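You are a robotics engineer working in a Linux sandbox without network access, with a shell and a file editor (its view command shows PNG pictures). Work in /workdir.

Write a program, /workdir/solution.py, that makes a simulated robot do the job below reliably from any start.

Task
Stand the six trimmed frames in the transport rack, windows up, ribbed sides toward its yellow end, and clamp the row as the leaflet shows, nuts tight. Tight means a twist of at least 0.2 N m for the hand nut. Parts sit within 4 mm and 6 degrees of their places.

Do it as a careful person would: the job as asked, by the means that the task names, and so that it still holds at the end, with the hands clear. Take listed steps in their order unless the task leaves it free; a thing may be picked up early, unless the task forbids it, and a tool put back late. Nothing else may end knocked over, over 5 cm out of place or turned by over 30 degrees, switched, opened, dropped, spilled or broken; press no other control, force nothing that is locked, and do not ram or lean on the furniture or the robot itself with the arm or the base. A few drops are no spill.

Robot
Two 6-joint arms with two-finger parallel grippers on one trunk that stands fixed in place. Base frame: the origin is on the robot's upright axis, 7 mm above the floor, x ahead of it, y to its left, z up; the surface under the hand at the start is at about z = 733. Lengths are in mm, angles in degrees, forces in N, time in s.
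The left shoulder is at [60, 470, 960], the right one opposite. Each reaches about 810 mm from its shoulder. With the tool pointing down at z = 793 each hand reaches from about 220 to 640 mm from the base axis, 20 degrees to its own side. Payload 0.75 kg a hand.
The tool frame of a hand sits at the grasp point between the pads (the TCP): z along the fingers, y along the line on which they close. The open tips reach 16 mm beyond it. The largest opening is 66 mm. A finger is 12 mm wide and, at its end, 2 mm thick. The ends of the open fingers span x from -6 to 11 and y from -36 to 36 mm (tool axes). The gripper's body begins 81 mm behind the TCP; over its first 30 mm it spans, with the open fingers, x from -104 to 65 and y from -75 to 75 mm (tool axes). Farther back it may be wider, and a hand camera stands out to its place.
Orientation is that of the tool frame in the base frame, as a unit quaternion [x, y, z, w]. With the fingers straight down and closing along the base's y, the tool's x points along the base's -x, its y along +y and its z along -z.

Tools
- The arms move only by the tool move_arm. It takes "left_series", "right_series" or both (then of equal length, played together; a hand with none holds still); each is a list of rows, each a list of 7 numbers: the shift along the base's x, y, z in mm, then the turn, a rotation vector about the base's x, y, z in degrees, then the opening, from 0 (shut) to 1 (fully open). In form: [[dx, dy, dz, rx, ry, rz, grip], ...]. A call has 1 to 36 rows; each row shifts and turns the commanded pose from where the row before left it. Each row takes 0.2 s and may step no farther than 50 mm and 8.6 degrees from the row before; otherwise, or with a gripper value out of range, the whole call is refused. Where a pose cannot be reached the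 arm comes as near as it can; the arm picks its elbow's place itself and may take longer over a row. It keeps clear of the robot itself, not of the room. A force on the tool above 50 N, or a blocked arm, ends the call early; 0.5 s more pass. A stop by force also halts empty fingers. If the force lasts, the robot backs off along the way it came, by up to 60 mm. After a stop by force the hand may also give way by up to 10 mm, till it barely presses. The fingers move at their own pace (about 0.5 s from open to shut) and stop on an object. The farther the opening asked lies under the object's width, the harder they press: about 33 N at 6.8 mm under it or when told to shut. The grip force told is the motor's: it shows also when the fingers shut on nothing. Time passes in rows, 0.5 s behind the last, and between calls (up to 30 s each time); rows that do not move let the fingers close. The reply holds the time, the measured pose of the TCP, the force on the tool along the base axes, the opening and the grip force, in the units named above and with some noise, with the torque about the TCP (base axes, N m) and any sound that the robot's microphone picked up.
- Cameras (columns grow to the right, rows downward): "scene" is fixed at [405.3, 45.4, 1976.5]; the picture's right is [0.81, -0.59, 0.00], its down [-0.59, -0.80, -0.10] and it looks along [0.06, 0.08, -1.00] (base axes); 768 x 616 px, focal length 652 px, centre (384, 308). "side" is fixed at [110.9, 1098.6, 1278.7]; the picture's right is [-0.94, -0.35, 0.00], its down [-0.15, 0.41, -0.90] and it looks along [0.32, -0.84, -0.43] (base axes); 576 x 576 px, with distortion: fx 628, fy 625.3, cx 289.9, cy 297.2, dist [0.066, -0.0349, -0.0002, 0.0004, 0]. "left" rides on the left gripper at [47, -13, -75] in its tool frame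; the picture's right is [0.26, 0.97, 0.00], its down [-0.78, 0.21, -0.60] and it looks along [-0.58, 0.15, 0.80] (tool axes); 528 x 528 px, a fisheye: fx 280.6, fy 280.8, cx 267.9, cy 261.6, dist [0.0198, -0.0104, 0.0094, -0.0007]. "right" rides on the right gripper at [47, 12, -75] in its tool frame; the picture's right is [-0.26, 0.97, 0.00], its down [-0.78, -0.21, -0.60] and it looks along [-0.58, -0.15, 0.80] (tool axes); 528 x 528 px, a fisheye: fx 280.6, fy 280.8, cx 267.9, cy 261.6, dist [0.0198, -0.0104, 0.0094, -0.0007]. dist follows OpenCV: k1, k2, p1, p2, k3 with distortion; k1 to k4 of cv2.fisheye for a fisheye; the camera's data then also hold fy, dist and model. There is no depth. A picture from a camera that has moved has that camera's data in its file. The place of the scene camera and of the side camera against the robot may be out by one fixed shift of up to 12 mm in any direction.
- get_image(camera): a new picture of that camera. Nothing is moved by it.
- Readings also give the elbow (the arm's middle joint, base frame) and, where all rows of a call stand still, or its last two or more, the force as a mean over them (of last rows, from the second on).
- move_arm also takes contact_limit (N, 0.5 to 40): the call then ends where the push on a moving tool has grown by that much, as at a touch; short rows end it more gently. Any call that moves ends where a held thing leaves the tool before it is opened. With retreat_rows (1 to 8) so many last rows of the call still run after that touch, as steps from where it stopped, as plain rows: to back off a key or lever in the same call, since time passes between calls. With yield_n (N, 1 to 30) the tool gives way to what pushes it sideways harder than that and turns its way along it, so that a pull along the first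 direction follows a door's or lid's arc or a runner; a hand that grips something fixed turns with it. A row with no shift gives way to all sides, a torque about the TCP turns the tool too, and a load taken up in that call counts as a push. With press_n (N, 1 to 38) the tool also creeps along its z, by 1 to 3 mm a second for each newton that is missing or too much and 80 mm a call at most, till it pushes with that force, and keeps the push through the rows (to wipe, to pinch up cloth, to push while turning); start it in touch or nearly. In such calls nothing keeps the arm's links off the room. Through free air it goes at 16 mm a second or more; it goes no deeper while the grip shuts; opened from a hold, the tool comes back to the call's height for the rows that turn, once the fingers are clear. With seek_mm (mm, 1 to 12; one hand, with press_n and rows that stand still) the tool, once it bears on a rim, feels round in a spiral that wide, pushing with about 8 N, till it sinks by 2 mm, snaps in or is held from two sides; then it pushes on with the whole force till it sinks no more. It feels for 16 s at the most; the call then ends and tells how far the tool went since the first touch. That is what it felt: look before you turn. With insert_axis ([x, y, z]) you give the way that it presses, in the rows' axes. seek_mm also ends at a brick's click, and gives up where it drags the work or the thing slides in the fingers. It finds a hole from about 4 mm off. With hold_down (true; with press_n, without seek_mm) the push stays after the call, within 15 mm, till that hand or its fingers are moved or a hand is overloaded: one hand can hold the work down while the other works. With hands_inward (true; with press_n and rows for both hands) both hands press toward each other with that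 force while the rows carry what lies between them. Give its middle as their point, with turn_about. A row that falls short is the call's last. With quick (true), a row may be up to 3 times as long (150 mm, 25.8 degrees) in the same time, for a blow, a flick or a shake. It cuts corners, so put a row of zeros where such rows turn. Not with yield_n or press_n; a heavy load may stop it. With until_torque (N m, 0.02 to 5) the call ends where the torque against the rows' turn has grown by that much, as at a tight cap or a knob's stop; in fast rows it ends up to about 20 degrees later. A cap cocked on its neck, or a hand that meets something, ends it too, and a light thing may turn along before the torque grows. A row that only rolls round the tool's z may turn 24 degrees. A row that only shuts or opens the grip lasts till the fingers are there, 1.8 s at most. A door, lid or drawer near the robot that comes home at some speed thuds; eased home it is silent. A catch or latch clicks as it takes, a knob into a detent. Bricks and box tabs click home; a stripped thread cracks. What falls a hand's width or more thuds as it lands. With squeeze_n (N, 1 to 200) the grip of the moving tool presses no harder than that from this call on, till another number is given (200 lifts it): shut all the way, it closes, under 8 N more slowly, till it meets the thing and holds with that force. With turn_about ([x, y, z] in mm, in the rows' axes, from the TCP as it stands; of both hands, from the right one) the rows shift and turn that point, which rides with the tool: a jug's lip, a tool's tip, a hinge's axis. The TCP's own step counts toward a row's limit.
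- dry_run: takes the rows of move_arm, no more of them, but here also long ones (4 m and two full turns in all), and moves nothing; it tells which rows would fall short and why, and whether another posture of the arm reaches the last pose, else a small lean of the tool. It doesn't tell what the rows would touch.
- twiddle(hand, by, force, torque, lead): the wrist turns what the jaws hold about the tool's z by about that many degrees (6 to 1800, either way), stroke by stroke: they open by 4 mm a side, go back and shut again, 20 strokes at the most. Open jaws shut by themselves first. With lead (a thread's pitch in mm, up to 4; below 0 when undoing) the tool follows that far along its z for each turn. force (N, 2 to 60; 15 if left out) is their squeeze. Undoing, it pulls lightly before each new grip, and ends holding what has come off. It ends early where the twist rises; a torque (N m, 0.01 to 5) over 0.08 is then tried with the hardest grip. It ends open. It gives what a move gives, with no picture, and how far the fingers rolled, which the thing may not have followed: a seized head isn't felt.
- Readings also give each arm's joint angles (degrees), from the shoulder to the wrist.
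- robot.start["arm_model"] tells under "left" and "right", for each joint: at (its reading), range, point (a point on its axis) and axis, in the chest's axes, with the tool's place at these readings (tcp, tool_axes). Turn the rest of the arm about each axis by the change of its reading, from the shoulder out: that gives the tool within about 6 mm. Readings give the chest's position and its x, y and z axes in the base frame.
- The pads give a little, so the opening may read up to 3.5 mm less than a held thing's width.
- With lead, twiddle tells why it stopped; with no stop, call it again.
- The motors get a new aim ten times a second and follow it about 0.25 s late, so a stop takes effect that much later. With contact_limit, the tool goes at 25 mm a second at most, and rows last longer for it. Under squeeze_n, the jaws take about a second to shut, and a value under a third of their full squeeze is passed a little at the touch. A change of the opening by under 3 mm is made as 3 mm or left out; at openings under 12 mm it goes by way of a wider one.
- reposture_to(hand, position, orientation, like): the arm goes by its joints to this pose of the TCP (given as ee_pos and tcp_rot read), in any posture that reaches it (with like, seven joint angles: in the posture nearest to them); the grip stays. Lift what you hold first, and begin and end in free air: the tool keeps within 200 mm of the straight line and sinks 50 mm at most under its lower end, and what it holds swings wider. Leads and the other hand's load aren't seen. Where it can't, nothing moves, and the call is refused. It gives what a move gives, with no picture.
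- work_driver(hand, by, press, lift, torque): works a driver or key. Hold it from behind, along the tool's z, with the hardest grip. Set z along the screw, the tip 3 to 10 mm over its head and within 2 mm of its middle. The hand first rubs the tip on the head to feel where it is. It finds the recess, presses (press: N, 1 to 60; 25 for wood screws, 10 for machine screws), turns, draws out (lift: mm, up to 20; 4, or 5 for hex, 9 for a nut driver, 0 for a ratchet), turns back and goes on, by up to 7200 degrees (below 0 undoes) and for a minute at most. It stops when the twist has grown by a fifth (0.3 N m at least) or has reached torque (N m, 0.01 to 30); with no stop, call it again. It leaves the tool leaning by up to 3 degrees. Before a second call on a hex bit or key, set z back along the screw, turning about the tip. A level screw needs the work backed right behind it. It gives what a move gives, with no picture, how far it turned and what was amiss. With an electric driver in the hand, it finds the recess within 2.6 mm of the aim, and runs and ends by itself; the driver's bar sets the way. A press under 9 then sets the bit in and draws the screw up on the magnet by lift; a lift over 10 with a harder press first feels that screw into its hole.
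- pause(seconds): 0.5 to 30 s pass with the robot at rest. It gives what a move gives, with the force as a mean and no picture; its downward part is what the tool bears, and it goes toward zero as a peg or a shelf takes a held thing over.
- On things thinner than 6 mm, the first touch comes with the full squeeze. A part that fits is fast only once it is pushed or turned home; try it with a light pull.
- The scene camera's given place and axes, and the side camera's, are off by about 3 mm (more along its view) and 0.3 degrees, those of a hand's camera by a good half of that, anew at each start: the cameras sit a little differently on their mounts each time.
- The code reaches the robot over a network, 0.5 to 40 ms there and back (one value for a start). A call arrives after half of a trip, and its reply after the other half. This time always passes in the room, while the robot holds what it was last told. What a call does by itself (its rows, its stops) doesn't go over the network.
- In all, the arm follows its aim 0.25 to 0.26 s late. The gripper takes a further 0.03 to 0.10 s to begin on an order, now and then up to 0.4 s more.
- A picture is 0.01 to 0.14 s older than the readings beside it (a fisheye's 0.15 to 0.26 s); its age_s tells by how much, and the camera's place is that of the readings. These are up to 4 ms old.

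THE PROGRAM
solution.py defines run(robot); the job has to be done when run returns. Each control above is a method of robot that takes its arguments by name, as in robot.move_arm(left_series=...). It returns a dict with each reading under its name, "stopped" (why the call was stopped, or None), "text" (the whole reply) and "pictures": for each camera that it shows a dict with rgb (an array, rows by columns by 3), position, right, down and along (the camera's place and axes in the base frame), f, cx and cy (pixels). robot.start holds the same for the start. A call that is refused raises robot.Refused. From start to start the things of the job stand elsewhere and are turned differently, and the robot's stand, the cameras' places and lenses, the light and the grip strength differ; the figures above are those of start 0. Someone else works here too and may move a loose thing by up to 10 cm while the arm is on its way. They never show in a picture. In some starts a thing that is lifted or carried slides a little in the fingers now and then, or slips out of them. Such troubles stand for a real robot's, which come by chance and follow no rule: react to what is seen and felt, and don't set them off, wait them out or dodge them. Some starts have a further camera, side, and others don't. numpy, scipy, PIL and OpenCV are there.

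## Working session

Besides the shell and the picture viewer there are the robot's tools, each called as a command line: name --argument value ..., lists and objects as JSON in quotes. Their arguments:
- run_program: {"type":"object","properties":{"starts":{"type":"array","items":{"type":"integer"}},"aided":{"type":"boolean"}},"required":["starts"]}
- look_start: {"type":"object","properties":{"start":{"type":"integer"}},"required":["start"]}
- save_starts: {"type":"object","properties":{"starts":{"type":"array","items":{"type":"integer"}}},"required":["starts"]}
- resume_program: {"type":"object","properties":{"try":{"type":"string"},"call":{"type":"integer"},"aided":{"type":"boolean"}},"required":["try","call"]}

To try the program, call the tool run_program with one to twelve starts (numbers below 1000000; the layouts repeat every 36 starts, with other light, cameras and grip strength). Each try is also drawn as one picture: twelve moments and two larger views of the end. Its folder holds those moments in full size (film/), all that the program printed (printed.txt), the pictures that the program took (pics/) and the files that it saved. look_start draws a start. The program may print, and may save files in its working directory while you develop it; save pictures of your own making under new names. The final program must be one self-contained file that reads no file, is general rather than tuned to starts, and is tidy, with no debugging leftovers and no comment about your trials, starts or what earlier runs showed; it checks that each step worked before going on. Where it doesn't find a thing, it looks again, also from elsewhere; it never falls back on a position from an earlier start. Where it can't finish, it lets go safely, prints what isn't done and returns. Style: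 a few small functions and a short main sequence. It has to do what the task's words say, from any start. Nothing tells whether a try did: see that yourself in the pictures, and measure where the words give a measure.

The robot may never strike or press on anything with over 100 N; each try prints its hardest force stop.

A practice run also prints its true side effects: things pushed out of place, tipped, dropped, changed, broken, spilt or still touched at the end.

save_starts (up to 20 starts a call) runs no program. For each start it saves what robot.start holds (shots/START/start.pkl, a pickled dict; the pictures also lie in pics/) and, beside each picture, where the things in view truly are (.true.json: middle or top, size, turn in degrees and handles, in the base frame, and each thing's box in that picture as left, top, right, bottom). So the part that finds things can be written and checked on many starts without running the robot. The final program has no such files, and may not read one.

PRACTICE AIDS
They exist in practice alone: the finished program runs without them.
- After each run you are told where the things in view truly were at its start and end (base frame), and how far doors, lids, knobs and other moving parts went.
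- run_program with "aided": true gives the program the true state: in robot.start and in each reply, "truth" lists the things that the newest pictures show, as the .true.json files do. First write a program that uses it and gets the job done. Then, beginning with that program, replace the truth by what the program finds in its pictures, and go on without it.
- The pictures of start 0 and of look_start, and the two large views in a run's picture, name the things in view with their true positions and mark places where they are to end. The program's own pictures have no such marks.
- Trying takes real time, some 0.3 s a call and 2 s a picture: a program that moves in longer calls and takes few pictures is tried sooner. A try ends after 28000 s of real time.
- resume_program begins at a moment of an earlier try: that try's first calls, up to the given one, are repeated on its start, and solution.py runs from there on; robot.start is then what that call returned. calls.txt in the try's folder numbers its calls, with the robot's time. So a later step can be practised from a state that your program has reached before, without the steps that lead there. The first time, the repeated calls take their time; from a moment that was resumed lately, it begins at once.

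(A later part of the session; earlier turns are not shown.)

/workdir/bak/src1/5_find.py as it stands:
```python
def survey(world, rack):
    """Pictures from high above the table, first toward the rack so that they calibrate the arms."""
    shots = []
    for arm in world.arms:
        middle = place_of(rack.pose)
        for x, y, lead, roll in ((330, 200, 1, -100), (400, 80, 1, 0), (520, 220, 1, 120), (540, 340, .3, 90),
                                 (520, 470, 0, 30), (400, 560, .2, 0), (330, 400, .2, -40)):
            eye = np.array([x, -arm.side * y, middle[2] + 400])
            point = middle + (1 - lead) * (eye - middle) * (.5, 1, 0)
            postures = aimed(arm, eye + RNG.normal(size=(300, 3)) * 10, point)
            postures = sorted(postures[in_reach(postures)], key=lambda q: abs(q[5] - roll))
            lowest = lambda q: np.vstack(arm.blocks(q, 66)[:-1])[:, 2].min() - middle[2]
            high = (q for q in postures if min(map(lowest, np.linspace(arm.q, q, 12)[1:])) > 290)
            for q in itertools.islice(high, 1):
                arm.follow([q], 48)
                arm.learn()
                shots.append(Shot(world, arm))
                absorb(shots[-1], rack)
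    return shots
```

```bash
cd /workdir; cat src/4_vision.py
```

```text
# ---------------------------------------------------------------- what is believed, and pictures

JITTER, POOR_FIT = np.array([.3, .3, .3, .08, .08, .08]), .37


class World:
    """The robot, the things, and a Gaussian belief about everything that is not known exactly."""

    def __init__(self, robot):
        self.robot, self.things, self.colours = robot, [], COLOURS.copy()
        self.state, self.cov = np.zeros(0), np.zeros((0, 0))
        self.height = self.depends_on = self.unknowns([10])
        self.scene_error = self.unknowns([6, 6, 8, .3, .3, .3])
        self.jitter = self.unknowns(JITTER)
        self.arms = [Arm(self, "left"), Arm(self, "right")]
        self.pose_errors = [self.unknowns(np.zeros(6)) for _ in range(17)]
        self.first_cov = self.cov.copy()

    def unknowns(self, sigma):
        index = len(self.state) + np.arange(len(sigma))
        self.state, self.cov = np.pad(self.state, (0, len(sigma))), np.pad(self.cov, (0, len(sigma)))
        self.reset(index, sigma)
        return index

    def reset(self, index, sigma):
        self.state[index] = self.cov[index] = self.cov[:, index] = 0
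        self.loosen(index, sigma)

    def loosen(self, index, sigma):
        self.cov[index, index] += np.square(sigma) + 1e-8

    def frame(self, state):
        """The table top."""
        return pose((740 + state[..., self.height]) * Z)

    @property
    def table(self):
        return self.frame(self.state)

    @property
    def rack(self):
        return self.things[0]

    def all(self, kind):
        return [thing for thing in self.things if thing.kind == kind]

    def solids(self, without=None):
        fixed = [(SHAPES["table"], self.table), (SHAPES["platform"], pose())]
        return fixed + [(thing.shape, thing.pose) for thing in self.things if thing is not without]


class Thing:
    """A rigid thing that rests on the table or rides on the rack or in a hand."""

    def __init__(self, world, kind, M, sigma):
        self.world, self.kind, self.seat = world, kind, None
        self.error = next(error for error in world.pose_errors if all(error is not t.error for t in world.things))
        self.put(M, world, sigma)
        world.things.append(self)

    def put(self, M, carrier, sigma):
        self.carrier, self.local = carrier, inv(carrier.frame(self.world.state)) @ M
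        self.freedom, self.depends_on = np.sign(sigma), np.r_[self.error, carrier.depends_on]
        self.pivot = place_of(self.local) * (carrier not in self.world.arms)
        self.shape = SHAPES["squashed pad" if self.kind == "pad" and carrier in self.world.arms else self.kind]
        self.world.reset(self.error, sigma)

    def doubt(self, shift, angle):
        self.world.loosen(self.error, self.freedom * np.repeat([shift, angle], 3))

    def frame(self, state):
        error = pose(self.pivot + state[..., self.error[:3]], state[..., self.error[3:]]) @ pose(-self.pivot)
        return self.carrier.frame(state) @ error @ self.local

    @property
    def pose(self):
        return self.frame(self.world.state)


class Shot:
    """A picture with its lens and the arms' postures."""

    def __init__(self, world, arm=None):
        name, at_rest = arm.name if arm else "scene", world.robot.pause(seconds=.5)
        for one in world.arms:
            one.note(at_rest)
        data = world.robot.get_image(camera=name)["pictures"][name]
        self.world, self.arm, self.rgb = world, arm, cv2.GaussianBlur(np.float32(data["rgb"]), (0, 0), .7)
        self.focal, self.centre = np.array([data["f"], data.get("fy", data["f"])]), np.array([data["cx"], data["cy"]])
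        self.bulge = [*data["dist"][::-1], 1] if arm else None
        self.told = pose(data["position"], spin_of(np.transpose([data["right"], data["down"], data["along"]])))
        self.postures = {one: (one.read, one.opening) for one in world.arms}
        self.clear = self.clear_view()

    def distance(self, M):
        """From the hand's camera; the scene camera counts as near to everything."""
        return gap(self.pose, M)[0] if self.arm else 0

    def blurred(self, sigma):
        return cv2.GaussianBlur(self.rgb, (0, 0), sigma)

    def frame(self, state):
        if self.arm:
            error = state[..., self.arm.mount_error]
            nominal = self.arm.fk(self.postures[self.arm][0] + state[..., self.arm.joint_error]) @ self.arm.mount
        else:
            error, nominal = state[..., self.world.scene_error], self.told
        error = error + state[..., self.world.jitter]
        return nominal @ pose(error[..., :3], error[..., 3:])

    @property
    def pose(self):
        return self.frame(self.world.state)

    def project(self, points):
        """Pixels of points in the camera's frame."""
        radius = np.hypot(points[..., 0], points[..., 1]) + 1e-9
        angle = np.arctan2(radius, points[..., 2]).clip(0, 1.5)
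        size = angle * np.polyval(self.bulge, angle ** 2) if self.arm else np.tan(angle)
        return self.centre + self.focal * points[..., :2] * (size / radius)[..., None]

    def pixels(self, points):
        return self.project(apply(inv(self.pose), points))

    def clear_view(self):
        """1 where neither an arm nor the rim of the lens is in the way."""
        mask = np.full(self.rgb.shape[:2], not self.arm, np.uint8)
        cv2.circle(mask, self.centre.astype(int).tolist(), 295, 1, -1)
        for arm, (read, opening) in self.postures.items():
            for block in arm.blocks(read + arm.offsets, opening):
                local = apply(inv(self.pose), block)
                local = local[(unit(local)[:, 2] > .4) & (local[:, 2] > 12)]
                if len(local):
                    cv2.fillConvexPoly(mask, cv2.convexHull(np.int32(self.project(local))), 0)
        return cv2.erode(mask, np.ones((11, 11)), borderValue=0)


def lookup(image, pixels):
    flat = np.float32(pixels).reshape(-1, 2)
    rows = np.pad(flat, ((0, 512 - len(flat) % 512), (0, 0))).reshape(-1, 512, 2)
    values = cv2.remap(image, rows, None, cv2.INTER_LINEAR).reshape(-1, *image.shape[2:])
    return values[:len(flat)].reshape(pixels.shape[:-1] + image.shape[2:])


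def first_hit(solids, eye, points):
    """Depth and paint of what is seen from the eye toward each point."""
    rays = unit(points - eye)
    depth, paint = np.full(len(rays), 1e5), np.full(len(rays), WALL)
    for shape, M in solids:
        new_depth, new_paint = shape.hit((eye - place_of(M)) @ M[:3, :3], rays @ M[:3, :3])
        depth, paint = np.minimum(depth, new_depth), np.where(new_depth < depth, new_paint, paint)
    return depth, paint


def visible_edges(thing, eye, solids):
    """Edge points of a thing that lie between two paints: places, sideways steps, both paints."""
    M = thing.pose
    local_eye = (eye - place_of(M)) @ M[:3, :3]
    points, along = thing.shape.edges(local_eye, np.clip(norm(local_eye) / 55, 2, 7))
    distance = norm(points - local_eye, axis=1)
    aside = np.cross(along, unit(points - local_eye))
    steep, aside = norm(aside, axis=1) > .2, unit(aside) * (distance[:, None] / 280).clip(0, 2)
    probes = apply(M, np.vstack([points, points + aside, points - aside]))
    depth, paint = (v.reshape(3, -1) for v in first_hit(solids, eye, probes))
    keep = steep & (depth[0] > distance - .5) & (paint[1] != paint[2])
    return points[keep], aside[keep], paint[1:, keep]


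class Outline:
    """The edges of one thing as one picture should show them."""

    def __init__(self, shot, thing, solids):
        world, self.shot, self.thing = shot.world, shot, thing
        self.points, aside, paints = visible_edges(thing, place_of(shot.pose), solids)
        here, beside = shot.pixels(apply(thing.pose, np.array([self.points, self.points + aside])))
        a, b = world.colours[paints]
        self.contrast = unit(unit(a) - unit(b) + (a - b) / norm(a + b, axis=1, keepdims=True))
        self.normals, self.shiny = unit(beside - here), (paints == STEEL).any(0)
        self.keep(lookup(shot.clear, here) > 0)
        camera = np.r_[shot.arm.joint_error, shot.arm.mount_error] if shot.arm else world.scene_error
        self.index = np.unique(np.r_[camera, thing.depends_on, world.jitter])

    def keep(self, some):
        self.points, self.normals = self.points[some], self.normals[some]
        self.contrast, self.shiny = self.contrast[some], self.shiny[some]

    def pixels(self, state):
        return self.shot.project(apply(inv(self.shot.frame(state)) @ self.thing.frame(state), self.points))

    def slopes(self, state):
        """How far each edge moves across itself, in pixels, per unit of each unknown."""
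        result = np.zeros((len(self.points), len(state)))
        moved = self.pixels(state + .01 * np.eye(len(state))[self.index]) - self.pixels(state)
        result[:, self.index] = (moved * self.normals).sum(2).T / .01
        return result

    def strength(self, image, pixels, width):
        step = lookup(image, pixels + width * self.normals) - lookup(image, pixels - width * self.normals)
        return np.where(self.shiny, .6 * norm(step, axis=-1), (step * self.contrast).sum(-1))

    def match(self, reach):
        """For each edge point: how far off the picture's edge lies, and whether there is one."""
        shifts = np.arange(-reach - 1, reach + 1.1, .5)
        profile = self.strength(self.shot.rgb, self.pixels(self.shot.world.state) + shifts[:, None, None] * self.normals, 1)
        peaks = profile[2:-2] * (profile[2:-2] >= np.maximum(profile[1:-3], profile[3:-1]))
        best = (peaks * np.exp(-.5 * (shifts[2:-2, None] / reach) ** 2)).argmax(0) + 2
        before, peak, after = (profile[best + d, np.arange(len(best))] for d in (-2, 0, 2))
        return shifts[best] + np.clip(.5 * (after - before) / (2 * peak - before - after).clip(1e-6), -.5, .5), peaks.max(0) > 6

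    def fitting(self):
        miss, found = self.match(4)
        return found & (abs(miss) < 1.3)


def outlines_of(shot, things):
    solids = shot.world.solids()
    return [o for o in (Outline(shot, thing, solids) for thing in things) if len(o.points) >= 10]


def hunt(shots, things):
    """Shift the belief to where the things fit the blurred pictures best, by a narrowing random search."""
    world, outlines = shots[0].world, [outline for shot in shots for outline in outlines_of(shot, things)]
    if not outlines:
        return
    index, total = np.unique(np.concatenate([o.index for o in outlines])), sum(len(o.points) for o in outlines)
    for outline in outlines:
        outline.keep(slice(None, None, 1 + total // 300))
    slopes = np.vstack([o.slopes(world.state) for o in outlines])
    spread = np.sqrt(((slopes @ world.cov) * slopes).sum(1).mean())
    root = world.cov[:, index] @ inv(np.linalg.cholesky(world.cov[np.ix_(index, index)])).T
    best, scale = np.zeros((1, len(index))), 1.2
    while scale * spread > 1:
        blur, count = np.clip(scale * spread / 3, 1, 6), int(np.clip(250 * scale * spread, 500, 4000))
        draws = np.vstack([best, RNG.choice(best, count) + scale * RNG.normal(size=(count, len(index)))])
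        strengths = [o.strength(o.shot.blurred(blur), o.pixels(world.state + draws @ root.T), blur) for o in outlines]
        fit = np.tanh(np.hstack(strengths) / 30).mean(1)
        best, scale = draws[np.argsort(.001 * (draws ** 2).sum(1) - fit)[:12]], scale * .55
    world.state = world.state + root @ best[0]


def fit_edges(world, outlines, prior, reach):
    """One robust Kalman step from the prior; returns the covariance that goes with it."""
    slopes = np.vstack([o.slopes(world.state) for o in outlines])
    miss, found = np.hstack([o.match(reach) for o in outlines])
    trust = found * np.concatenate([np.full(len(o.points), 1 / (.5 + len(o.points) / 120)) for o in outlines])
    target, left = miss + slopes @ (world.state - prior), miss
    for _ in range(5):
        weighted = slopes.T * trust / (1 + (3 * left / reach) ** 2)
        cov = np.linalg.solve(np.eye(len(prior)) + world.cov @ weighted @ slopes, world.cov)
        step = cov @ weighted @ target
        left = target - slopes @ step
    world.state = prior + step
    return (cov + cov.T) / 2


def absorb(shot, *focus):
    """Improve the belief by a picture; returns for each thing in view the share of edges that fit."""
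    world = shot.world
    world.reset(world.jitter, JITTER)
    for thing in world.things:
        thing.doubt(.12, .04)
    prior = world.state.copy()
    for thing in focus:
        hunt([shot], [thing])
    fits, outlines, cov = {}, outlines_of(shot, world.things), world.cov
    for reach in (5, 3, 2, 2):
        if not outlines:
            world.state, cov = prior, world.cov
            break
        cov = fit_edges(world, outlines, prior, reach)
        if reach == 5:
            outlines = outlines_of(shot, world.things)
            continue
        fits.update({outline.thing: outline.fitting().mean() for outline in outlines})
        outlines = [outline for outline in outlines if fits[outline.thing] > POOR_FIT]
    world.cov = cov
    return fits


def spot(shot, thing, doubts):
    """Absorb a picture, starting over with the next doubt about the thing until it fits; returns the fit."""
    world, results = shot.world, []
    before = world.state, world.cov
    for attempt, doubt in enumerate(doubts):
        world.state, world.cov = map(np.copy, before)
        thing.doubt(*doubt)
        fit = absorb(shot, thing).get(thing, 1)
        results.append((fit - .04 * attempt, fit, world.state, world.cov))
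        if fit > .7:
            break
    _, fit, *after = max(results, key=first)
    world.state, world.cov = after if fit > POOR_FIT else before
    return fit
```

```bash
cd /workdir; cat src/5_find.py src/6_paths.py
```

```text
# ---------------------------------------------------------------- finding the things

AWAY = np.array([-45., -20, 100, 0, 90, 0])
LOOKOUTS = [((330, 560), (330, 480), -60), ((470, 620), (470, 560), 0), ((490, 540), (490, 500), 40),
            ((470, 460), (470, 440), 80), ((490, 380), (490, 380), 120), ((470, 300), (470, 320), 60),
            ((320, 380), (330, 340), -40), ((330, 200), (460, 0), -100), ((400, 130), (460, 20), 0),
            ((520, 210), (540, 60), 120)]


def lookout(arm, eye, target, roll):
    """A posture in which the camera looks down on the table from above all things."""
    table, side = place_of(arm.world.table), np.array([1, -arm.side, 1])
    postures = aimed(arm, table + side * (*eye, 400) + RNG.normal(size=(400, 3)) * 8, table + side * (*target, 0))
    postures = sorted(postures[in_reach(postures)], key=lambda q: abs(q[5] - roll))
    high = (q for q in postures if all(np.vstack(arm.blocks(on_way, 66)[:-1])[:, 2].min() > table[2] + 290
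                                       for on_way in np.linspace(arm.q, q, 10)[1:]))
    return next(high, arm.q)


def survey(world):
    """Pictures of the whole table: by the scene camera, then by both hands as they sweep over it."""
    follow({arm: [np.r_[arm.q[0], AWAY[1:]], AWAY] for arm in world.arms}, 50)
    shots = [Shot(world)]
    for views in zip(LOOKOUTS, LOOKOUTS[::-1]):
        follow({arm: [lookout(arm, *view)] for arm, view in zip(world.arms, views)}, 60)
        for arm in world.arms:
            arm.learn()
            shots.append(Shot(world, arm))
    return shots


def paints_in(shot):
    """The paint of each pixel; WALL where the view is not clear."""
    def looks(rgb):
        return np.concatenate([6 * unit(rgb + 8), np.log(norm(rgb, axis=-1, keepdims=True) + 20)], -1)

    table = table_colour(shot)
    samples = np.vstack([table / 2, table, COLOURS[BLACK:STEEL]])
    return cKDTree(looks(samples)).query(looks(shot.rgb))[1].clip(TABLE) * shot.clear


def table_colour(shot):
    rgb = np.vstack([shot.rgb[::4, ::4].reshape(-1, 3), shot.world.colours[TABLE]])
    return np.median(rgb[(rgb[:, 0] < .7 * rgb[:, 1]) & (rgb[:, 1] > 45)], axis=0)


class Evidence:
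    """For each cell of the space over the table, how well the pictures agree on each paint."""
    LOW, CELL, COUNT = np.array([130, -720, 7]), np.array([5, 5, 14]), np.array([175, 295, 13])

    def __init__(self, shots):
        self.shots, self.world, self.table = shots, shots[0].world, shots[0].world.table
        self.cells = self.LOW + self.CELL * grid(*map(np.arange, self.COUNT))
        votes = np.zeros((len(self.cells), len(COLOURS)), np.float32)
        for shot in shots:
            paints = paints_in(shot)
            column, row = np.int32(shot.pixels(apply(self.table, self.cells)) + .5).clip(0, np.flip(paints.shape) - 1).T
            votes[np.arange(len(votes)), paints[row, column]] += 1
        share = votes / (votes[:, TABLE:].sum(1, keepdims=True) + .05 * len(shots))
        share[:, [BLACK, WHITE, GREY]] += share[:, [GREY, GREY, WHITE]] * [.3, .7, .7]
        self.value = share - np.minimum(4 * share[:, [TABLE]], 1) * (share + .3)
        bare = cv2.erode(np.uint8(share[:, TABLE].reshape(self.COUNT)[..., 0] > .5), None)
        patches = cv2.findContours(bare, cv2.RETR_EXTERNAL, cv2.CHAIN_APPROX_SIMPLE)[0]
        rim = np.vstack([patch[:, 0, ::-1] for patch in patches if cv2.contourArea(patch) > 1000])
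        self.rim = self.LOW[:2] + self.CELL[:2] * rim

    def vacant(self):
        """For each cell: is it over the work top and not over a known thing?"""
        plan = np.zeros(self.COUNT[:2], np.uint8)
        top = np.vstack([self.rim, self.rim + (150, 0)])
        for area in [top] + [apply(thing.pose, thing.shape.corners)[:, :2] for thing in self.world.things]:
            corners = np.int32((area - self.LOW[:2]) / self.CELL[:2] + .5)
            cv2.fillConvexPoly(plan, cv2.convexHull(corners[:, ::-1].copy()), int(area is top))
        return np.repeat(plan.ravel(), self.COUNT[2])[:, None]

    def index(self, points):
        steps = np.int32((points - self.LOW) / self.CELL + .5)
        return np.ravel_multi_index(np.moveaxis(steps, -1, 0), self.COUNT, mode="clip")

    def explain(self, thing):
        """No other thing stands where this one does."""
        corners = apply(thing.pose, thing.shape.corners)[:, None, :2] + grid((-3, 3), (-3, 3))
        self.value[self.over(Delaunay(np.vstack(corners)))] = -.3

    def over(self, area):
        return np.repeat(area.find_simplex(self.cells[::self.COUNT[2], :2]) >= 0, self.COUNT[2])

    def search(self, shape, rest):
        """Score and pose of the best place for a shape that rests this way: its paint inside it, not around it."""
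        value, (pairs, paints) = np.where(self.vacant(), self.value, -.3), self.probes(shape, rest)
        likely = (self.cells[:, 2] <= pairs[0, :, 2].max() + 1) * value[:, paints[0]].clip(0) ** 3 + 1e-9
        poses = pose(RNG.choice(self.cells, 15000, p=likely / likely.sum()) * (1, 1, 0))
        anchors = RNG.choice(pairs[0, paints == paints[0]], len(poses))
        poses = (poses @ turn(Z, RNG.uniform(0, 360, len(poses))) @ pose(anchors * (-1, -1, 0)))[:, None]
        for used, kept in zip((18, 36, 60, 90, 120, 240, 360, 360, 360), (200, 80, 40, 20, 8, 4, 2, 1, 1)):
            inside, outside = (value[self.index(apply(poses, side[:used])), paints[:used]] for side in pairs)
            scores = (inside - outside / 2).mean(2)
            best = poses[np.arange(len(poses)), scores.argmax(1)][np.argsort(-scores.max(1))[:kept]]
            x, y, angle = RNG.normal(size=(3, kept, 30)) * RNG.random((3, kept, 30)) * (np.arange(30) > 0) * 120 / used ** .5
            angle = angle * 80 / np.ptp(shape.corners) + 180 * (np.arange(30) > 26)
            poses = best[:, None] @ pose(np.stack([x, y, 0 * x], -1), angle[..., None] * Z)
        return scores.max(), self.table @ best[0] @ rest

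    def probes(self, shape, rest):
        """Pairs of points just inside and just outside the shape, as many across each of its axes, and their paints."""
        corners = apply(rest, shape.corners)
        points = RNG.uniform(corners.min(0), corners.max(0), (20000, 3))
        points[:, 2] = self.cells[self.index(points), 2]
        inside, axes = apply(inv(rest), points), RNG.integers(3, size=len(points))
        outside = inside + np.eye(3)[axes] * RNG.choice([-12, 12], (len(points), 1))
        across = (shape.distance(inside) < 0) & (shape.distance(outside) > 1) & (apply(rest, outside)[:, 2] > 0)
        paints = shape.paint[(abs(inside[:, None] - shape.mid) - shape.half).max(2).argmin(1)]
        paints = np.where(paints == YELLOW, YELLOW, shape.paint[0])
        groups = [np.flatnonzero(across & (paints == paint) & (axes == axis))
                  for paint in np.unique(paints)[::-1] for axis in range(3)]
        some = np.transpose([np.resize(group, 360) for group in groups if len(group)]).ravel()
        return apply(rest, np.array([inside[some], outside[some]])), paints[some]


def resting(kind, tip=0, height=0):
    """The pose of a thing that is tipped about its x and rests over the table's origin."""
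    return pose((height - apply(turn(X, tip), SHAPES[kind].corners)[:, 2].min()) * Z) @ turn(X, tip)


STOCK = {"rack": (1, [(0,)]), "leaflet": (1, [(60,)]), "pad": (2, [(0,)]), "bar": (1, [(0,)]),
         "frame": (6, [(90,), (0,)]), "tube": (2, [(0, 10)]), "board": (1, [(0,)]), "nut": (2, [(0,)])}
ON_TABLE = np.array([2, 2, 0, 0, 0, 1])


TURNED_ROUND = pose(-14 * Z, 180 * Y)


def try_out(shots, kind, M):
    """Fit a thing to the edges near a pose; returns by how many points the fitting edges lead, their share, the pose."""
    world = shots[0].world
    before, world.cov = (world.state.copy(), world.cov), world.cov / 1000
    thing = Thing(world, kind, M, 4 * ON_TABLE)
    near = sorted(shots, key=lambda shot: shot.distance(M))[:10]
    hunt(near, [thing])
    fitting = np.concatenate([[False], *[o.fitting() for shot in near for o in outlines_of(shot, [thing])]])
    M = world.things.pop().pose
    world.state, world.cov = before
    return (fitting - .4).sum(), fitting.sum() / (len(fitting) + 30), M


def pick_out(evidence, kind, guesses=()):
    """Add the most convincing thing of this kind to the world, if there is one."""
    tried = [try_out(evidence.shots, kind, M) for M in guesses]
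    while len(tried) < 5 and max(tried, key=first, default=(0, 0))[1] < .6 - .05 * len(tried):
        score, M = max((evidence.search(SHAPES[kind], resting(kind, *way)) for way in STOCK[kind][1]), key=first)
        tried.append(try_out(evidence.shots, kind, M) if score > .16 else (-np.inf, 0, M))
    _, share, M = max(tried, key=first)
    if share > .3:
        Thing(evidence.world, kind, M, 4 * ON_TABLE)


def refit(world, shots):
    for thing in world.things:
        if not thing.seat:
            thing.doubt(6, 2)
    for shot in sorted(shots, key=lambda shot: shot.distance(world.rack.pose)):
        absorb(shot)


def complete(evidence, kinds):
    for kind in kinds:
        for _ in range(STOCK[kind][0] - len(evidence.world.all(kind))):
            pick_out(evidence, kind)


def get_bearings(world, shots):
    """Calibrate the arms from scratch, first by what the scene camera shows, then by the brighter things."""
    world.things, world.state, world.cov = [], 0 * world.state, world.first_cov.copy()
    world.colours[TABLE] = table_colour(shots[0])
    complete(Evidence(shots[:1]), ["rack", "leaflet", "bar", "pad", "board", "nut"])
    if not world.all("rack"):
        raise Trouble("the rack is not to be seen")
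    spot(shots[0], world.rack, [(10, 3)] * 3)
    for arm in world.arms:
        own = sorted((shot for shot in shots if shot.arm is arm), key=lambda shot: shot.distance(world.rack.pose))
        hunt(own, world.things)
        for shot in own:
            absorb(shot)
    world.things = [world.rack]
    complete(Evidence(shots), [kind for kind in STOCK if kind != "frame"])
    world.cov = world.first_cov.copy()
    refit(world, shots)


def find_things(world, shots):
    """Confirm each loose thing where it was, or else find it anew."""
    evidence = Evidence(shots)
    world.area = Delaunay(evidence.rim)
    complete(evidence, STOCK)
    for thing in [thing for thing in world.things[1:] if not thing.seat]:
        world.things.remove(thing)
        standing_frame = thing.kind == "frame" and thing.pose[2, 1] > .9
        pick_out(evidence, thing.kind, [thing.pose, thing.pose @ TURNED_ROUND] if standing_frame else [thing.pose])
    refit(world, shots)
# ---------------------------------------------------------------- free space, paths and views

SPARE, BACK_OFF, DOUBTS = 6, pose(-45 * Z), [(.3, .3), (3, 3), (8, 8)]


class Space:
    """The room that an arm has, as it is believed now; the other arm may be thought of in another posture."""

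    def __init__(self, arm, without=None, other=None):
        self.arm, self.solids = arm, arm.world.solids(without or arm.held)
        corners = np.array([apply(M, shape.corners) for shape, M in self.solids])
        self.low, self.high = corners.min(1) - 45, corners.max(1) + 45
        self.other = cKDTree(np.vstack(arm.other.blocks(arm.other.q if other is None else other, 40)))
        carrying = arm.held and not without
        self.load = apply(inv(arm.tool) @ arm.held.pose, arm.held.shape.points) if carrying else np.zeros((0, 3))

    def distances(self, points, table=True):
        """How far each point is from all things, 45 mm at most."""
        least = np.full(len(points), 45.)
        about = ((points.max(0) > self.low) & (points.min(0) < self.high)).all(1)
        about[0] &= table
        for (shape, M), low, high in itertools.compress(zip(self.solids, self.low, self.high), about):
            near = ((points > low) & (points < high)).all(1)
            if near.any():
                least[near] = np.minimum(least[near], shape.distance((points[near] - place_of(M)) @ M[:3, :3]))
        return least

    def clearance(self, q, opening=None):
        """The least distance of the arm and its load from anything; all but the fingertips get a margin."""
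        blocks = self.arm.blocks(q, opening or self.arm.opening)
        tips = np.vstack(blocks[:4] + [apply(self.arm.fk(q), self.load)])
        points = np.vstack([tips] + blocks[4:])
        to_things = self.distances(points) - 4.5 * (np.arange(len(points)) >= len(tips))
        return min(to_things.min(), self.other.query(points[::3], distance_upper_bound=60)[0].min() - 20)

    def room(self, tool, width):
        """The clearance of the open hand as it goes to a grasp and back."""
        least = np.inf
        for q in self.arm.ik(line(tool @ BACK_OFF @ pose(-22 * Z), tool, 3))[::-1]:
            if least > 0:
                least = min(least, self.clearance(q, width + SPARE) - .5)
        return least


def route(arm, goal):
    """Joint angles to pass through on a free way to the goal, found by growing a tree from each end."""
    space, ends = Space(arm), np.array([arm.q, goal])
    tight, places = np.array([space.clearance(q) - 1 for q in ends]), place_of(arm.fk(ends))
    attempt = 0

    def free(a, b):
        share, length = 0, abs(b - a) @ [11, 11, 8, 5, 6, 3] + 1e-6
        while share < 1:
            q = a + share * (b - a)
            away = (norm(places - place_of(arm.fk(q)), axis=1) - attempt / 2).clip(0)
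            spare = space.clearance(q) - min(18, *(tight + .12 * away))
            if spare < 0:
                return False
            share += (8 + spare) / length
        return True

    def shortened(path):
        last = next(k for k in range(len(path) - 1, 0, -1) if k == 1 or free(path[0], path[k]))
        return [path[last]] + (shortened(path[last:]) if last < len(path) - 1 else [])

    if tight[1] < -2 or not in_reach(goal, slack=4):
        raise Trouble(f"the {arm.name} arm has no room at its goal")
    if free(*ends):
        return [goal]
    trees = [[ends[0]]], [[goal]]
    for attempt in range(1500):
        mine, theirs = trees[attempt % 2], trees[1 - attempt % 2]
        branch = mine[int(len(mine) * RNG.random() ** .6)]
        M, size = arm.fk(branch[-1]), RNG.uniform(15, 130)
        way = Z * RNG.uniform(0, 2) + (unit(arm.shoulder - place_of(M)) + RNG.normal(size=3)) * RNG.random() ** 2
        q = arm.ik(pose(size * unit(way)) @ M) + RNG.normal(size=6) * size / 8 * (RNG.random() < attempt / 600)
        if in_reach(q, slack=2) and free(q, branch[-1]):
            mine.append(branch + [q])
            partner = min(theirs, key=lambda path: norm(path[-1] - q) * RNG.random() / len(path))
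            if free(partner[-1], q):
                path = mine[-1] + partner[::-1]
                return shortened(path[::-1] if attempt % 2 else path)
    raise Trouble(f"the {arm.name} arm finds no free way")


def travel(arm, goal):
    if abs(goal - arm.q).max() > 1:
        for q in route(arm, goal):
            follow({arm: [q]}, 32 if arm.held else 55)
        arm.learn()


def aimed(arm, eyes, point):
    """Postures, rolled at random, in which the camera sees the point past the fingers from these places."""
    x, y, z = unit(point - eyes).T
    sight = pose(eyes) @ turn(Z, np.degrees(np.arctan2(y, x))) @ turn(Y, np.degrees(np.arccos(z)))
    return arm.ik(sight @ turn(Z, RNG.uniform(0, 360, len(eyes))) @ turn(X, -22) @ inv(arm.mount))


def best_view(arm, thing, point, taken):
    """The worth and posture of a good view of the thing near the point, unlike the sight lines taken."""
    sights = unit(RNG.normal(size=(4000, 3)) + .5 * Z)
    distance = RNG.uniform(150, 480, len(sights))
    eyes = point + sights * distance[:, None]
    postures, likeness = aimed(arm, eyes, point), np.max(abs(sights @ np.transpose([.7 * Z, *taken])), axis=1)
    worth = in_reach(postures) * (sights[:, 2] > .1) * np.sqrt(1 - likeness.clip(.5) ** 2) / distance
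    worth /= 1 + norm(postures - arm.q, axis=1) / 600
    space, views = Space(arm), [(0, arm.q)]
    for k in np.argsort(-worth)[:np.count_nonzero(worth)]:
        if len(views) > 12 or worth[k] < max(view[0] for view in views):
            break
        if space.clearance(postures[k], 66) > 25:
            edges = apply(thing.pose, visible_edges(thing, eyes[k], space.solids)[0])
            alone = visible_edges(thing, eyes[k], [(thing.shape, thing.pose)])[0]
            unhidden = space.other.query(np.linspace(edges, eyes[k], 16), distance_upper_bound=16)[0].min(0) > 15
            views.append((worth[k] * unhidden.sum() / max(1, len(alone)), postures[k]))
    return max(views, key=first)


def inspect(thing, count, point=None):
    """Look at a thing from several sides with the free hands; returns how well it fits, 0 to 1."""
    world, taken, fits = thing.world, [], []
    point = apply(thing.pose, thing.shape.corners).mean(0) if point is None else point
    for _ in range(count):
        views = [(*best_view(arm, thing, point, taken), arm) for arm in world.arms if not arm.held]
        worth, posture, arm = max(views, key=first)
        travel(arm, posture)
        if arm.jaws < 66:
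            arm.grip(66)
        shot = Shot(world, arm)
        fits.append(spot(shot, thing, DOUBTS))
        taken.append(unit(place_of(shot.pose) - point))
    return np.mean(fits)
```

```bash
cd /workdir; cat src/7_grasps.py src/8_skills.py src/9_main.py
```

```text
# ---------------------------------------------------------------- grasps and stopovers

def grasps(point, closing, approach, width, tilts, cost=0, leans=(0,)):
    """Tool poses in a thing's frame, tilted about the closing line, with their widths and costs."""
    base = pose(point, spin_of(np.transpose([np.cross(closing, approach), closing, approach])))
    return [(base @ turn(X, lean) @ turn(Y, tilt) @ pose(-9 * Z, roll * Z), width, cost + (tilt / 70) ** 2 + abs(lean) / 12)
            for tilt, lean, roll in itertools.product(tilts, leans, (0, 180))]


def fitting(kind, *families):
    """Those grasps in which the open hand is clear of the thing itself."""
    body, distance = np.vstack(PALM + [apply(mount, CAMERA) for mount in MOUNTS.values()]), SHAPES[kind].distance
    good = [(M, width, cost) for M, width, cost in itertools.chain(*families) if distance(apply(M, body)).min() > 6
            and distance(apply(M, np.vstack(fingers(width + SPARE) + fingers(width + 2 * SPARE)))).min() > 1.5]
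    return [np.array(column) for column in zip(*good)]


SWEEP = range(-60, 61, 10)
GRASPS = {
    "frame": fitting("frame", *[grasps((x, 67, -10), Z, -Y, 16, SWEEP, abs(x) / 40) for x in (-35, 0, 25)],
                     *[grasps((x, 68, -s * 3 - 10), Y, s * Z, 14.5, SWEEP, 1 + abs(x) / 60)
                       for x in (-35, 0, 25) for s in (-1, 1)],
                     grasps((0, 68, -7), Y, -Z, 19, range(-40, 41, 20), 3, (-20, -12, 12, 20)),
                     grasps((0, -74, 16), Y, -Z, 4, range(-30, 31, 15), 4, (-12, -6, 0, 6, 12))),
    "pad": fitting("pad", grasps((0, 0, 33), X, -Z, 18, SWEEP), grasps((0, 44, 37), X, -Z, 18, (-8, 0, 8)),
                   grasps((0, 80, 37), X, -unit(Y + Z), 18, range(-30, 31, 5))),
    "tube": fitting("tube", *[grasps(z * Z, Y, -Z, 20, range(0, 91, 10), (68 - z) / 100) for z in (68, 40, 0)]),
    "bar": fitting("bar", *[grasps((x, 0, 3 + abs(lean) / 3.5), Y, -Z, 30 + abs(lean) / 6, range(-50, 51, 5), x / 15, [lean])
                            for x in (0, 12) for lean in (-20, -14, -7, 0, 7, 14, 20)]),
    "nut": fitting("nut", grasps(2.5 * Z, Y, -Z, 30, range(0, 71, 5))),
}
ROUND = turn(Z, np.arange(0, 360, 15))
SYMMETRIES = {"frame": pose()[None], "pad": pose(spin=180 * np.array([0 * X, X, Y, Z])), "bar": turn(Z, [0, 180]),
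              "tube": np.vstack([ROUND, ROUND @ turn(X, 180)]), "nut": ROUND}


def strain(q):
    """The cost of a posture: a stretched arm is less exact."""
    cost = 15 / (q[..., 2] - 18).clip(1) + (q[..., 1] / 66) ** 16 + (q[..., 3] / 200) ** 2 + (q[..., 5] / 190) ** 6
    return np.where(in_reach(q), cost, np.inf)


Hold = collections.namedtuple("Hold", "cost arm grasp width")


def holds_at(thing, M, *also, among=None):
    """For each arm and kind of grasp, the best hold on the thing at M that also reaches the further poses."""
    tools, widths, costs = among or GRASPS[thing.kind]
    ways, holds = SYMMETRIES[thing.kind] @ tools[:, None], {}
    needed = np.array([M @ ways @ BACK_OFF] + [place @ ways for place in (M, *also)])
    for arm in thing.world.arms:
        space = Space(arm, thing, AWAY)
        for k, strains in enumerate(strain(arm.ik(needed)).max(0)):
            for way in np.argsort(strains)[:np.isfinite(strains).sum()]:
                room = space.room(M @ ways[k, way], widths[k])
                if room > 0:
                    hold = Hold(strains[way] + costs[k] / 2 + 4 / (room + 1), arm, ways[k, way], widths[k])
                    holds[arm, k] = min(holds.get((arm, k), hold), hold, key=first)
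                if room > 3:
                    break
    return holds


def raised(M, height):
    return pose(height * Z) @ M


def in_shadow(world, M, start):
    """Whether a place is abreast of the rack, and so far beyond its middle or farther."""
    x, y, _ = np.moveaxis(place_of(inv(world.rack.pose) @ M), -1, 0)
    return (abs(x) < 240) & (y * np.sign(world.rack.pose[0, 1]) > start)


def stopovers(thing, count):
    """Poses in which the thing rests on free table."""
    world, corners = thing.world, thing.shape.corners + 8 * np.sign(thing.shape.corners)
    poses = pose(RNG.uniform((200, -600, 0), (720, 650, 0), (count, 3)), np.outer(RNG.uniform(0, 360, count), Z))
    poses = world.table @ poses @ RNG.choice([resting(thing.kind, tip * (thing.kind == "frame")) for tip in (0, 90)], count)
    poses = poses[(world.area.find_simplex(apply(poses, corners)[..., :2]) >= 0).all(1)]
    space = Space(world.arms[0], thing)
    for point in thing.shape.surface(45):
        poses = poses[space.distances(apply(poses, point[None])[:, 0], table=False) > 22] if len(poses) else poses
    return poses


def meeting_places(thing, count):
    """Poses in the air between the arms."""
    poses = pose(RNG.uniform((300, -120, 200), (520, 120, 380), (count, 3)), RNG.normal(size=(count, 3)) * 10)
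    tips = RNG.uniform(0, 180 if thing.kind == "frame" else 360, count)
    return thing.world.table @ poses @ turn(Z, RNG.uniform(0, 360, count)) @ turn(X, tips)


def draw_holds(thing, holds, poses):
    """A hold drawn at random for each pose, cheap ones more often: costs, holds, tool poses."""
    costs, symmetries = np.array([hold.cost for hold in holds]), RNG.choice(SYMMETRIES[thing.kind], len(poses))
    drawn = RNG.choice(len(holds), len(poses), p=np.exp(-costs) / np.exp(-costs).sum())
    tools = poses @ symmetries @ np.array([hold.grasp for hold in holds])[drawn]
    strains = strain(holds[0].arm.ik(np.array([tools, tools @ BACK_OFF, raised(tools, 45)]))).max(0)
    return costs[drawn] + strains, [holds[k] for k in drawn], tools


Exchange = collections.namedtuple("Exchange", "cost old new pose in_air")


def exchange(thing, takes, leaves, in_air):
    """The cheapest change from one of these holds to one of those, if there is any."""
    places = meeting_places(thing, 15000) if in_air else stopovers(thing, 15000)
    if not len(places):
        return None
    poses = RNG.choice(places, 15000)
    (cost, old, old_tools), (more, new, new_tools) = (draw_holds(thing, holds, poses) for holds in (takes, leaves))
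    apart = norm(place_of((old_tools - new_tools) @ pose(-40 * Z)), axis=1)
    cost += more + ((110 / (apart + 1)) ** 3 if in_air else 2 + in_shadow(thing.world, poses, -160))
    for k in np.argsort(cost)[:min(200, np.isfinite(cost).sum())]:
        ends = (old[k], old_tools[k]), (new[k], new_tools[k])
        if all(Space(hold.arm, thing, other.arm.ik(its_tool) if in_air else AWAY).room(tool, hold.width) > 10 * in_air
               for (hold, tool), (other, its_tool) in (ends, ends[::-1])):
            M = old_tools[k] @ inv(old[k].grasp)
            if not in_air or Space(old[k].arm, thing).distances(apply(M, thing.shape.points)).min() > 25:
                return Exchange(cost[k], old[k], new[k]._replace(grasp=inv(M) @ new_tools[k]), M, in_air)
    return None


def best_exchange(thing, takes, leaves, ways=(False, True)):
    """By way of the table or from hand to hand in the air, whichever is cheaper."""
    givers, takers = ([list(group) for _, group in itertools.groupby(holds, lambda hold: hold.arm)] for holds in (takes, leaves))
    found = [exchange(thing, old, new, in_air) for old, new, in_air in itertools.product(givers, takers, ways)
             if not in_air or (old[0].arm is not new[0].arm and thing.kind not in ("bar", "nut"))]
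    return min(filter(None, found), key=first, default=None)


def any_holds(thing):
    return [Hold(cost, arm, grasp, width) for arm in thing.world.arms for grasp, width, cost in zip(*GRASPS[thing.kind])]


# ---------------------------------------------------------------- taking and putting

IN_HAND, IN_RACK = np.array([1.5, 1.5, 1.5, 2, 4, 2]), [1.5, 1.5, 3, 1.5, 1.5, 1]


def go(arm, tool):
    if not arm.other.held:
        travel(arm.other, AWAY)
    travel(arm, arm.ik(tool))


def check(arm, thing):
    if spot(Shot(arm.world, arm), thing, DOUBTS) < POOR_FIT:
        raise Trouble(f"a {thing.kind} is not where it should be")


def open_around(arm, thing, tool):
    """Open so that the fingers have most room there, on their inner and their outer sides."""
    space = Space(arm, thing)
    arm.grip(arm.width + max(range(SPARE, 21, 2), key=lambda spare: min(
        spare / 2, 1 + space.distances(apply(tool, np.vstack(fingers(arm.width + spare))) + 8 * Z).min())))


def let_go(arm, M, carrier, sigma):
    thing, arm.held = arm.held, None
    thing.put(M, carrier, sigma)
    open_around(arm, thing, arm.tool)
    glide(arm, arm.tool @ BACK_OFF)
    arm.learn()


def take(thing, hold):
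    """Grip a thing and lift it, or take it over from the other hand."""
    arm, arm.width = hold.arm, hold.width
    open_around(arm, thing, thing.pose @ hold.grasp)
    go(arm, thing.pose @ hold.grasp @ BACK_OFF)
    check(arm, thing)
    settle(arm, thing.pose @ hold.grasp @ pose(-24 * Z), 1.5)
    settle(arm, thing.pose @ hold.grasp, 1.2)
    arm.grip(0)
    if not hold.width / 3 - 2 < arm.opening < hold.width + 5:
        raise Trouble(f"the fingers missed a {thing.kind}")
    arm.held = thing
    if arm.other.held:
        let_go(arm.other, thing.pose, arm, IN_HAND)
    else:
        thing.put(thing.pose, arm, IN_HAND)
        glide(arm, raised(arm.tool, 45), 8)
        arm.learn()
    check(arm, thing)


def hold_of(arm):
    return Hold(0, arm, arm.grasp, arm.width)


def lowest_points(arm, M):
    """The corners that the held thing stands on at M, in the tool's frame."""
    corners = arm.held.shape.corners
    return apply(inv(arm.grasp), corners[np.argsort(apply(M, corners)[:, 2])[:4]])


def set_down(arm, M):
    local = inv(arm.world.table) @ M
    go(arm, raised(M, 30) @ arm.grasp)
    check(arm, arm.held)
    M = arm.world.table @ local
    settle(arm, raised(M, 7) @ arm.grasp, 1.5, lowest_points(arm, M))
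    glide(arm, raised(M, -3) @ arm.grasp, 4)
    let_go(arm, M, arm.world, 1.5 * ON_TABLE)


def put_aside(arm):
    swap = best_exchange(arm.held, [hold_of(arm)], any_holds(arm.held), ways=[False])
    if not swap:
        raise Trouble(f"there is no place to put a {arm.held.kind} down")
    set_down(arm, swap.pose)


def takes_of(thing):
    return holds_at(thing, thing.pose, raised(thing.pose, 45))


def clear_behind_rack(world):
    """Fetch small parts from behind the rack before the frames bar the way to them."""
    for thing in world.all("nut"):
        if not thing.seat and in_shadow(world, thing.pose, 90) and takes_of(thing):
            inspect(thing, 1)
            for hold in sorted(takes_of(thing).values(), key=first)[:1]:
                take(thing, hold)
                put_aside(hold.arm)


# ---------------------------------------------------------------- filling the rack

Seat = collections.namedtuple("Seat", "kind local depth slant", defaults=[pose()])
UPRIGHT, BAR_Z, PITCH = turn(Z, 90) @ turn(X, 90), FLOOR + 158, 1.25
SEATS = [*[Seat("frame", pose((x, 0, FLOOR + 75)) @ UPRIGHT, WALLS - FLOOR) for x in range(-105, 106, 42)],
         *[Seat("pad", pose((s * 138.3, 0, FLOOR + 45)), WALLS - FLOOR - 2, pose(-42 * Z, s * 8 * Y) @ pose(45 * Z))
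           for s in (-1, 1)],
         *[Seat("tube", pose((x, 0, FLOOR + 78)), STUD_TOP - FLOOR) for x in (-STUD_X, STUD_X)],
         Seat("bar", pose(BAR_Z * Z), STUD_TOP - BAR_Z + 2),
         *[Seat("nut", pose((x, 0, STUD_TOP + 5)), 3) for x in (-STUD_X, STUD_X)]]
NUDGES = pose(1.5 * np.vstack([0 * X, turn(Z, [0, 180, 60, 240, 120, 300])[:, :3, 0]]))


def leaves_of(thing, seat, among=None):
    M = thing.world.rack.pose @ seat.local @ seat.slant
    return holds_at(thing, M, raised(M, seat.depth + 8), M @ turn(Z, -35 * (seat.kind == "nut")), among=among)


def choose(world, seat):
    """A loose thing for the seat, the hold to pick it up in, and the holds in which it can go in."""
    rack = world.rack.pose
    loose = [thing for thing in world.all(seat.kind) if not thing.seat]
    for thing in sorted(loose, key=lambda thing: ((inv(rack) @ thing.pose)[0, 3] > 0, gap(thing.pose, rack @ seat.local)[0])):
        if inspect(thing, 1) < POOR_FIT:
            raise Trouble(f"a {thing.kind} is not where it was")
        takes, leaves = takes_of(thing), leaves_of(thing, seat)
        if takes and leaves:
            easiest = min(takes.values(), key=first)
            plans = [(takes[key].cost + leaves[key].cost, takes[key]) for key in takes if key in leaves] + [(99, easiest)]
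            if min(plans, key=first)[0] > easiest.cost + min(leaves.values(), key=first).cost + 3:
                plans.append(best_exchange(thing, takes.values(), leaves.values()))
            return thing, min(filter(None, plans), key=first)[1], leaves.values()
    raise Trouble(f"no {seat.kind} can be taken to its place")


def fetch(world, seat):
    """Get a thing into a hand that can seat it; returns the arm and which way round the thing goes in."""
    thing, hold, leaves = choose(world, seat)
    for _ in range(4):
        take(thing, hold)
        arm = hold.arm
        leave = leaves_of(thing, seat, among=(arm.grasp[None], [arm.width], [0])).get((arm, 0))
        if leave:
            return arm, leave.grasp @ inv(arm.grasp)
        swap = best_exchange(thing, [hold_of(arm)], leaves) or best_exchange(thing, [hold_of(arm)], any_holds(thing))
        if not swap:
            break
        if swap.in_air:
            go(arm, swap.pose @ arm.grasp)
        else:
            set_down(arm, swap.pose)
        hold = swap.new
    raise Trouble(f"no hand gets a hold that lets a {seat.kind} go in")


def poke(arm, M, depth):
    """Lower the held thing onto M for as long as it follows; returns how far above M it stays."""
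    settle(arm, raised(M, depth + 4) @ arm.grasp, .5, lowest_points(arm, M))
    for goal in sorted({depth - 8, *range(depth - 16, 0, -25), min(-4, depth - 8)}, reverse=True):
        if goal < depth - 30:
            travel(arm.other, AWAY)
        glide(arm, raised(M, goal) @ arm.grasp, 4)
        height = (arm.held.pose - M)[2, 3]
        if height > goal + 4.5:
            break
    return height


def insert(arm, local, depth):
    """Feel the held thing into its place in the rack."""
    thing, rack, limit = arm.held, arm.world.rack, 4
    go(arm, raised(rack.pose @ local, depth + 10) @ arm.grasp)
    for attempt, nudge in enumerate([*NUDGES] * 3):
        if attempt % len(NUDGES) == 0:
            inspect(thing, 2, apply(arm.tool, lowest_points(arm, rack.pose @ local)).mean(0))
        check(arm, thing)
        if thing.kind == "nut" and attempt % len(NUDGES) == 0:
            limit = poke(arm, pose(7 * arm.tool[:3, 1]) @ rack.pose @ local, depth) - 1.7
            glide(arm, raised(arm.tool, 6))
        if poke(arm, rack.pose @ nudge @ local, depth) < limit:
            return
        glide(arm, raised(rack.pose @ nudge @ local, depth + 8) @ arm.grasp, 8)
        rack.doubt(.3, .1)
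    raise Trouble(f"a {thing.kind} does not go in")


def sits(thing, seat, within):
    """Whether the thing is in its seat, by position and by how upright it stands."""
    local = inv(thing.world.rack.pose) @ thing.pose
    upright = abs(local[2, :3] @ seat.local[2, :3]) > np.cos(np.radians(5))
    return upright and gap(local, seat.local)[0] < within


def fill(world, seat):
    arm, way_round = fetch(world, seat)
    thing, rack = arm.held, world.rack
    insert(arm, seat.local @ seat.slant @ way_round, seat.depth)
    if seat.kind == "nut":
        glide(arm, raised(thing.pose, -6) @ turn(Z, -35) @ arm.grasp, 30)
    let_go(arm, rack.pose @ seat.local @ way_round, rack, IN_RACK)
    rack.doubt(1, .3)
    if inspect(thing, 2) < POOR_FIT or not sits(thing, seat, 4):
        raise Trouble(f"a {seat.kind} does not sit in its place")
    thing.seat = seat


def longest_stroke(arm, nut):
    """Tool poses, around the nut's middle and 8 degrees apart, of the longest clockwise turn that the arm can make."""
    space, best = Space(arm, nut, AWAY), []
    top = place_of(nut.world.rack.pose @ nut.seat.local)
    for grasp in GRASPS["nut"][0]:
        ring, stroke = pose(2 * Z) @ turn(Z, -np.arange(0, 720, 8)) @ grasp, []
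        low, high = (arm.ik(pose(top + height * Z) @ ring) for height in (-9, 3))
        usable = in_reach(low) & in_reach(high) & (abs(low - np.roll(low, 1, 0)).max(1) < 25) & (high[:, 2] > 30)
        for tool, q, fine in zip(ring, low, usable) if usable.sum() > 2 * len(best) else ():
            stroke = stroke + [tool] if fine and space.clearance(q, 46) > 1 else []
            best = max(best, stroke, key=len)
    return np.array(best)


def turn_nut(arm, nut, stroke):
    """One stroke; returns whether the twist stopped it."""
    nut.world.rack.doubt(1.5, .5)
    check(arm, nut)
    centre, sinking = place_of(nut.pose), np.outer(np.arange(len(stroke)), Z) * PITCH / 45
    settle(arm, pose(centre) @ stroke[0], 1.2)
    arm.grip(0)
    try:
        follow({arm: arm.ik(pose(centre - sinking) @ stroke)}, 40, until_torque=.3)
        nut.local, stopped = pose(-sinking[-1]) @ nut.local, False
    except Trouble as stop:
        if "torque" not in str(stop):
            raise
        stopped = True
    arm.grip(46)
    way_back = arm.ik(pose(centre + 4 * Z) @ stroke)
    follow({arm: way_back[:norm(way_back - arm.q, axis=1).argmin() + 1:3][::-1]}, 100)
    arm.learn()
    return stopped


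def tighten(nut):
    """Turn a nut until it is down on the bar and the twist has stopped two strokes in a row."""
    rack, stops = nut.world.rack, 0
    stroke, arm = max(((longest_stroke(arm, nut), arm) for arm in nut.world.arms), key=lambda way: len(way[0]))
    if len(stroke) < 4:
        raise Trouble("no hand can turn a nut")
    nut.put(rack.pose @ pose((nut.seat.local[0, 3], 0, (inv(rack.pose) @ nut.pose)[2, 3])), rack, [.1, .1, 1, 0, 0, 0])
    arm.width = 30
    arm.grip(46)
    go(arm, pose(place_of(nut.pose)) @ stroke[0] @ BACK_OFF)
    for _ in range(450 // (len(stroke) - 1)):
        stops = (stops + 1) * turn_nut(arm, nut, stroke)
        if stops >= 2 and (inv(rack.pose) @ nut.pose)[2, 3] < BAR_Z + 20:
            glide(arm, arm.tool @ BACK_OFF)
            return
    raise Trouble("a nut does not come tight")


# ---------------------------------------------------------------- the job

def look_around(world):
    shots = survey(world)
    if any(thing.seat for thing in world.things):
        refit(world, shots)
    else:
        get_bearings(world, shots)
    find_things(world, shots)
    for kind, (count, _) in STOCK.items():
        if len(world.all(kind)) < count:
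            raise Trouble(f"a {kind} is not to be seen")


def withdraw(arm):
    """Put down what the hand still holds and fold the arm away."""
    with contextlib.suppress(Trouble):
        if arm.held and arm.opening > arm.width / 3 - 2:
            glide(arm, raised(arm.tool, 15))
            inspect(arm.held, 2)
            put_aside(arm)
    with contextlib.suppress(Trouble):
        if arm.held:
            arm.world.things.remove(arm.held)
            arm.held = None
        arm.grip(max(arm.jaws, arm.width + SPARE))
        if Space(arm).clearance(arm.q) < 10:
            glide(arm, arm.tool @ BACK_OFF)
    with contextlib.suppress(Trouble):
        travel(arm, AWAY)


def empty_seats(world):
    return [seat for seat in SEATS if all(thing.seat is not seat for thing in world.things)]


def assemble(world):
    for seat in empty_seats(world):
        if seat.kind == "frame":
            clear_behind_rack(world)
        fill(world, seat)
    for nut in (world.all("nut") * 2)[:3]:
        tighten(nut)


def run(robot):
    world = World(robot)
    for arm in world.arms:
        arm.resync()
    for _ in range(10):
        try:
            look_around(world)
            assemble(world)
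            print("The row is clamped.")
            return
        except (Trouble, robot.Refused) as trouble:
            print("Trouble:", trouble)
        finally:
            for arm in sorted(world.arms, key=lambda arm: bool(arm.held)):
                withdraw(arm)
    print("Not done:", *[f"a {seat.kind} is not in place," for seat in empty_seats(world)], "the nuts are not tight.")
```

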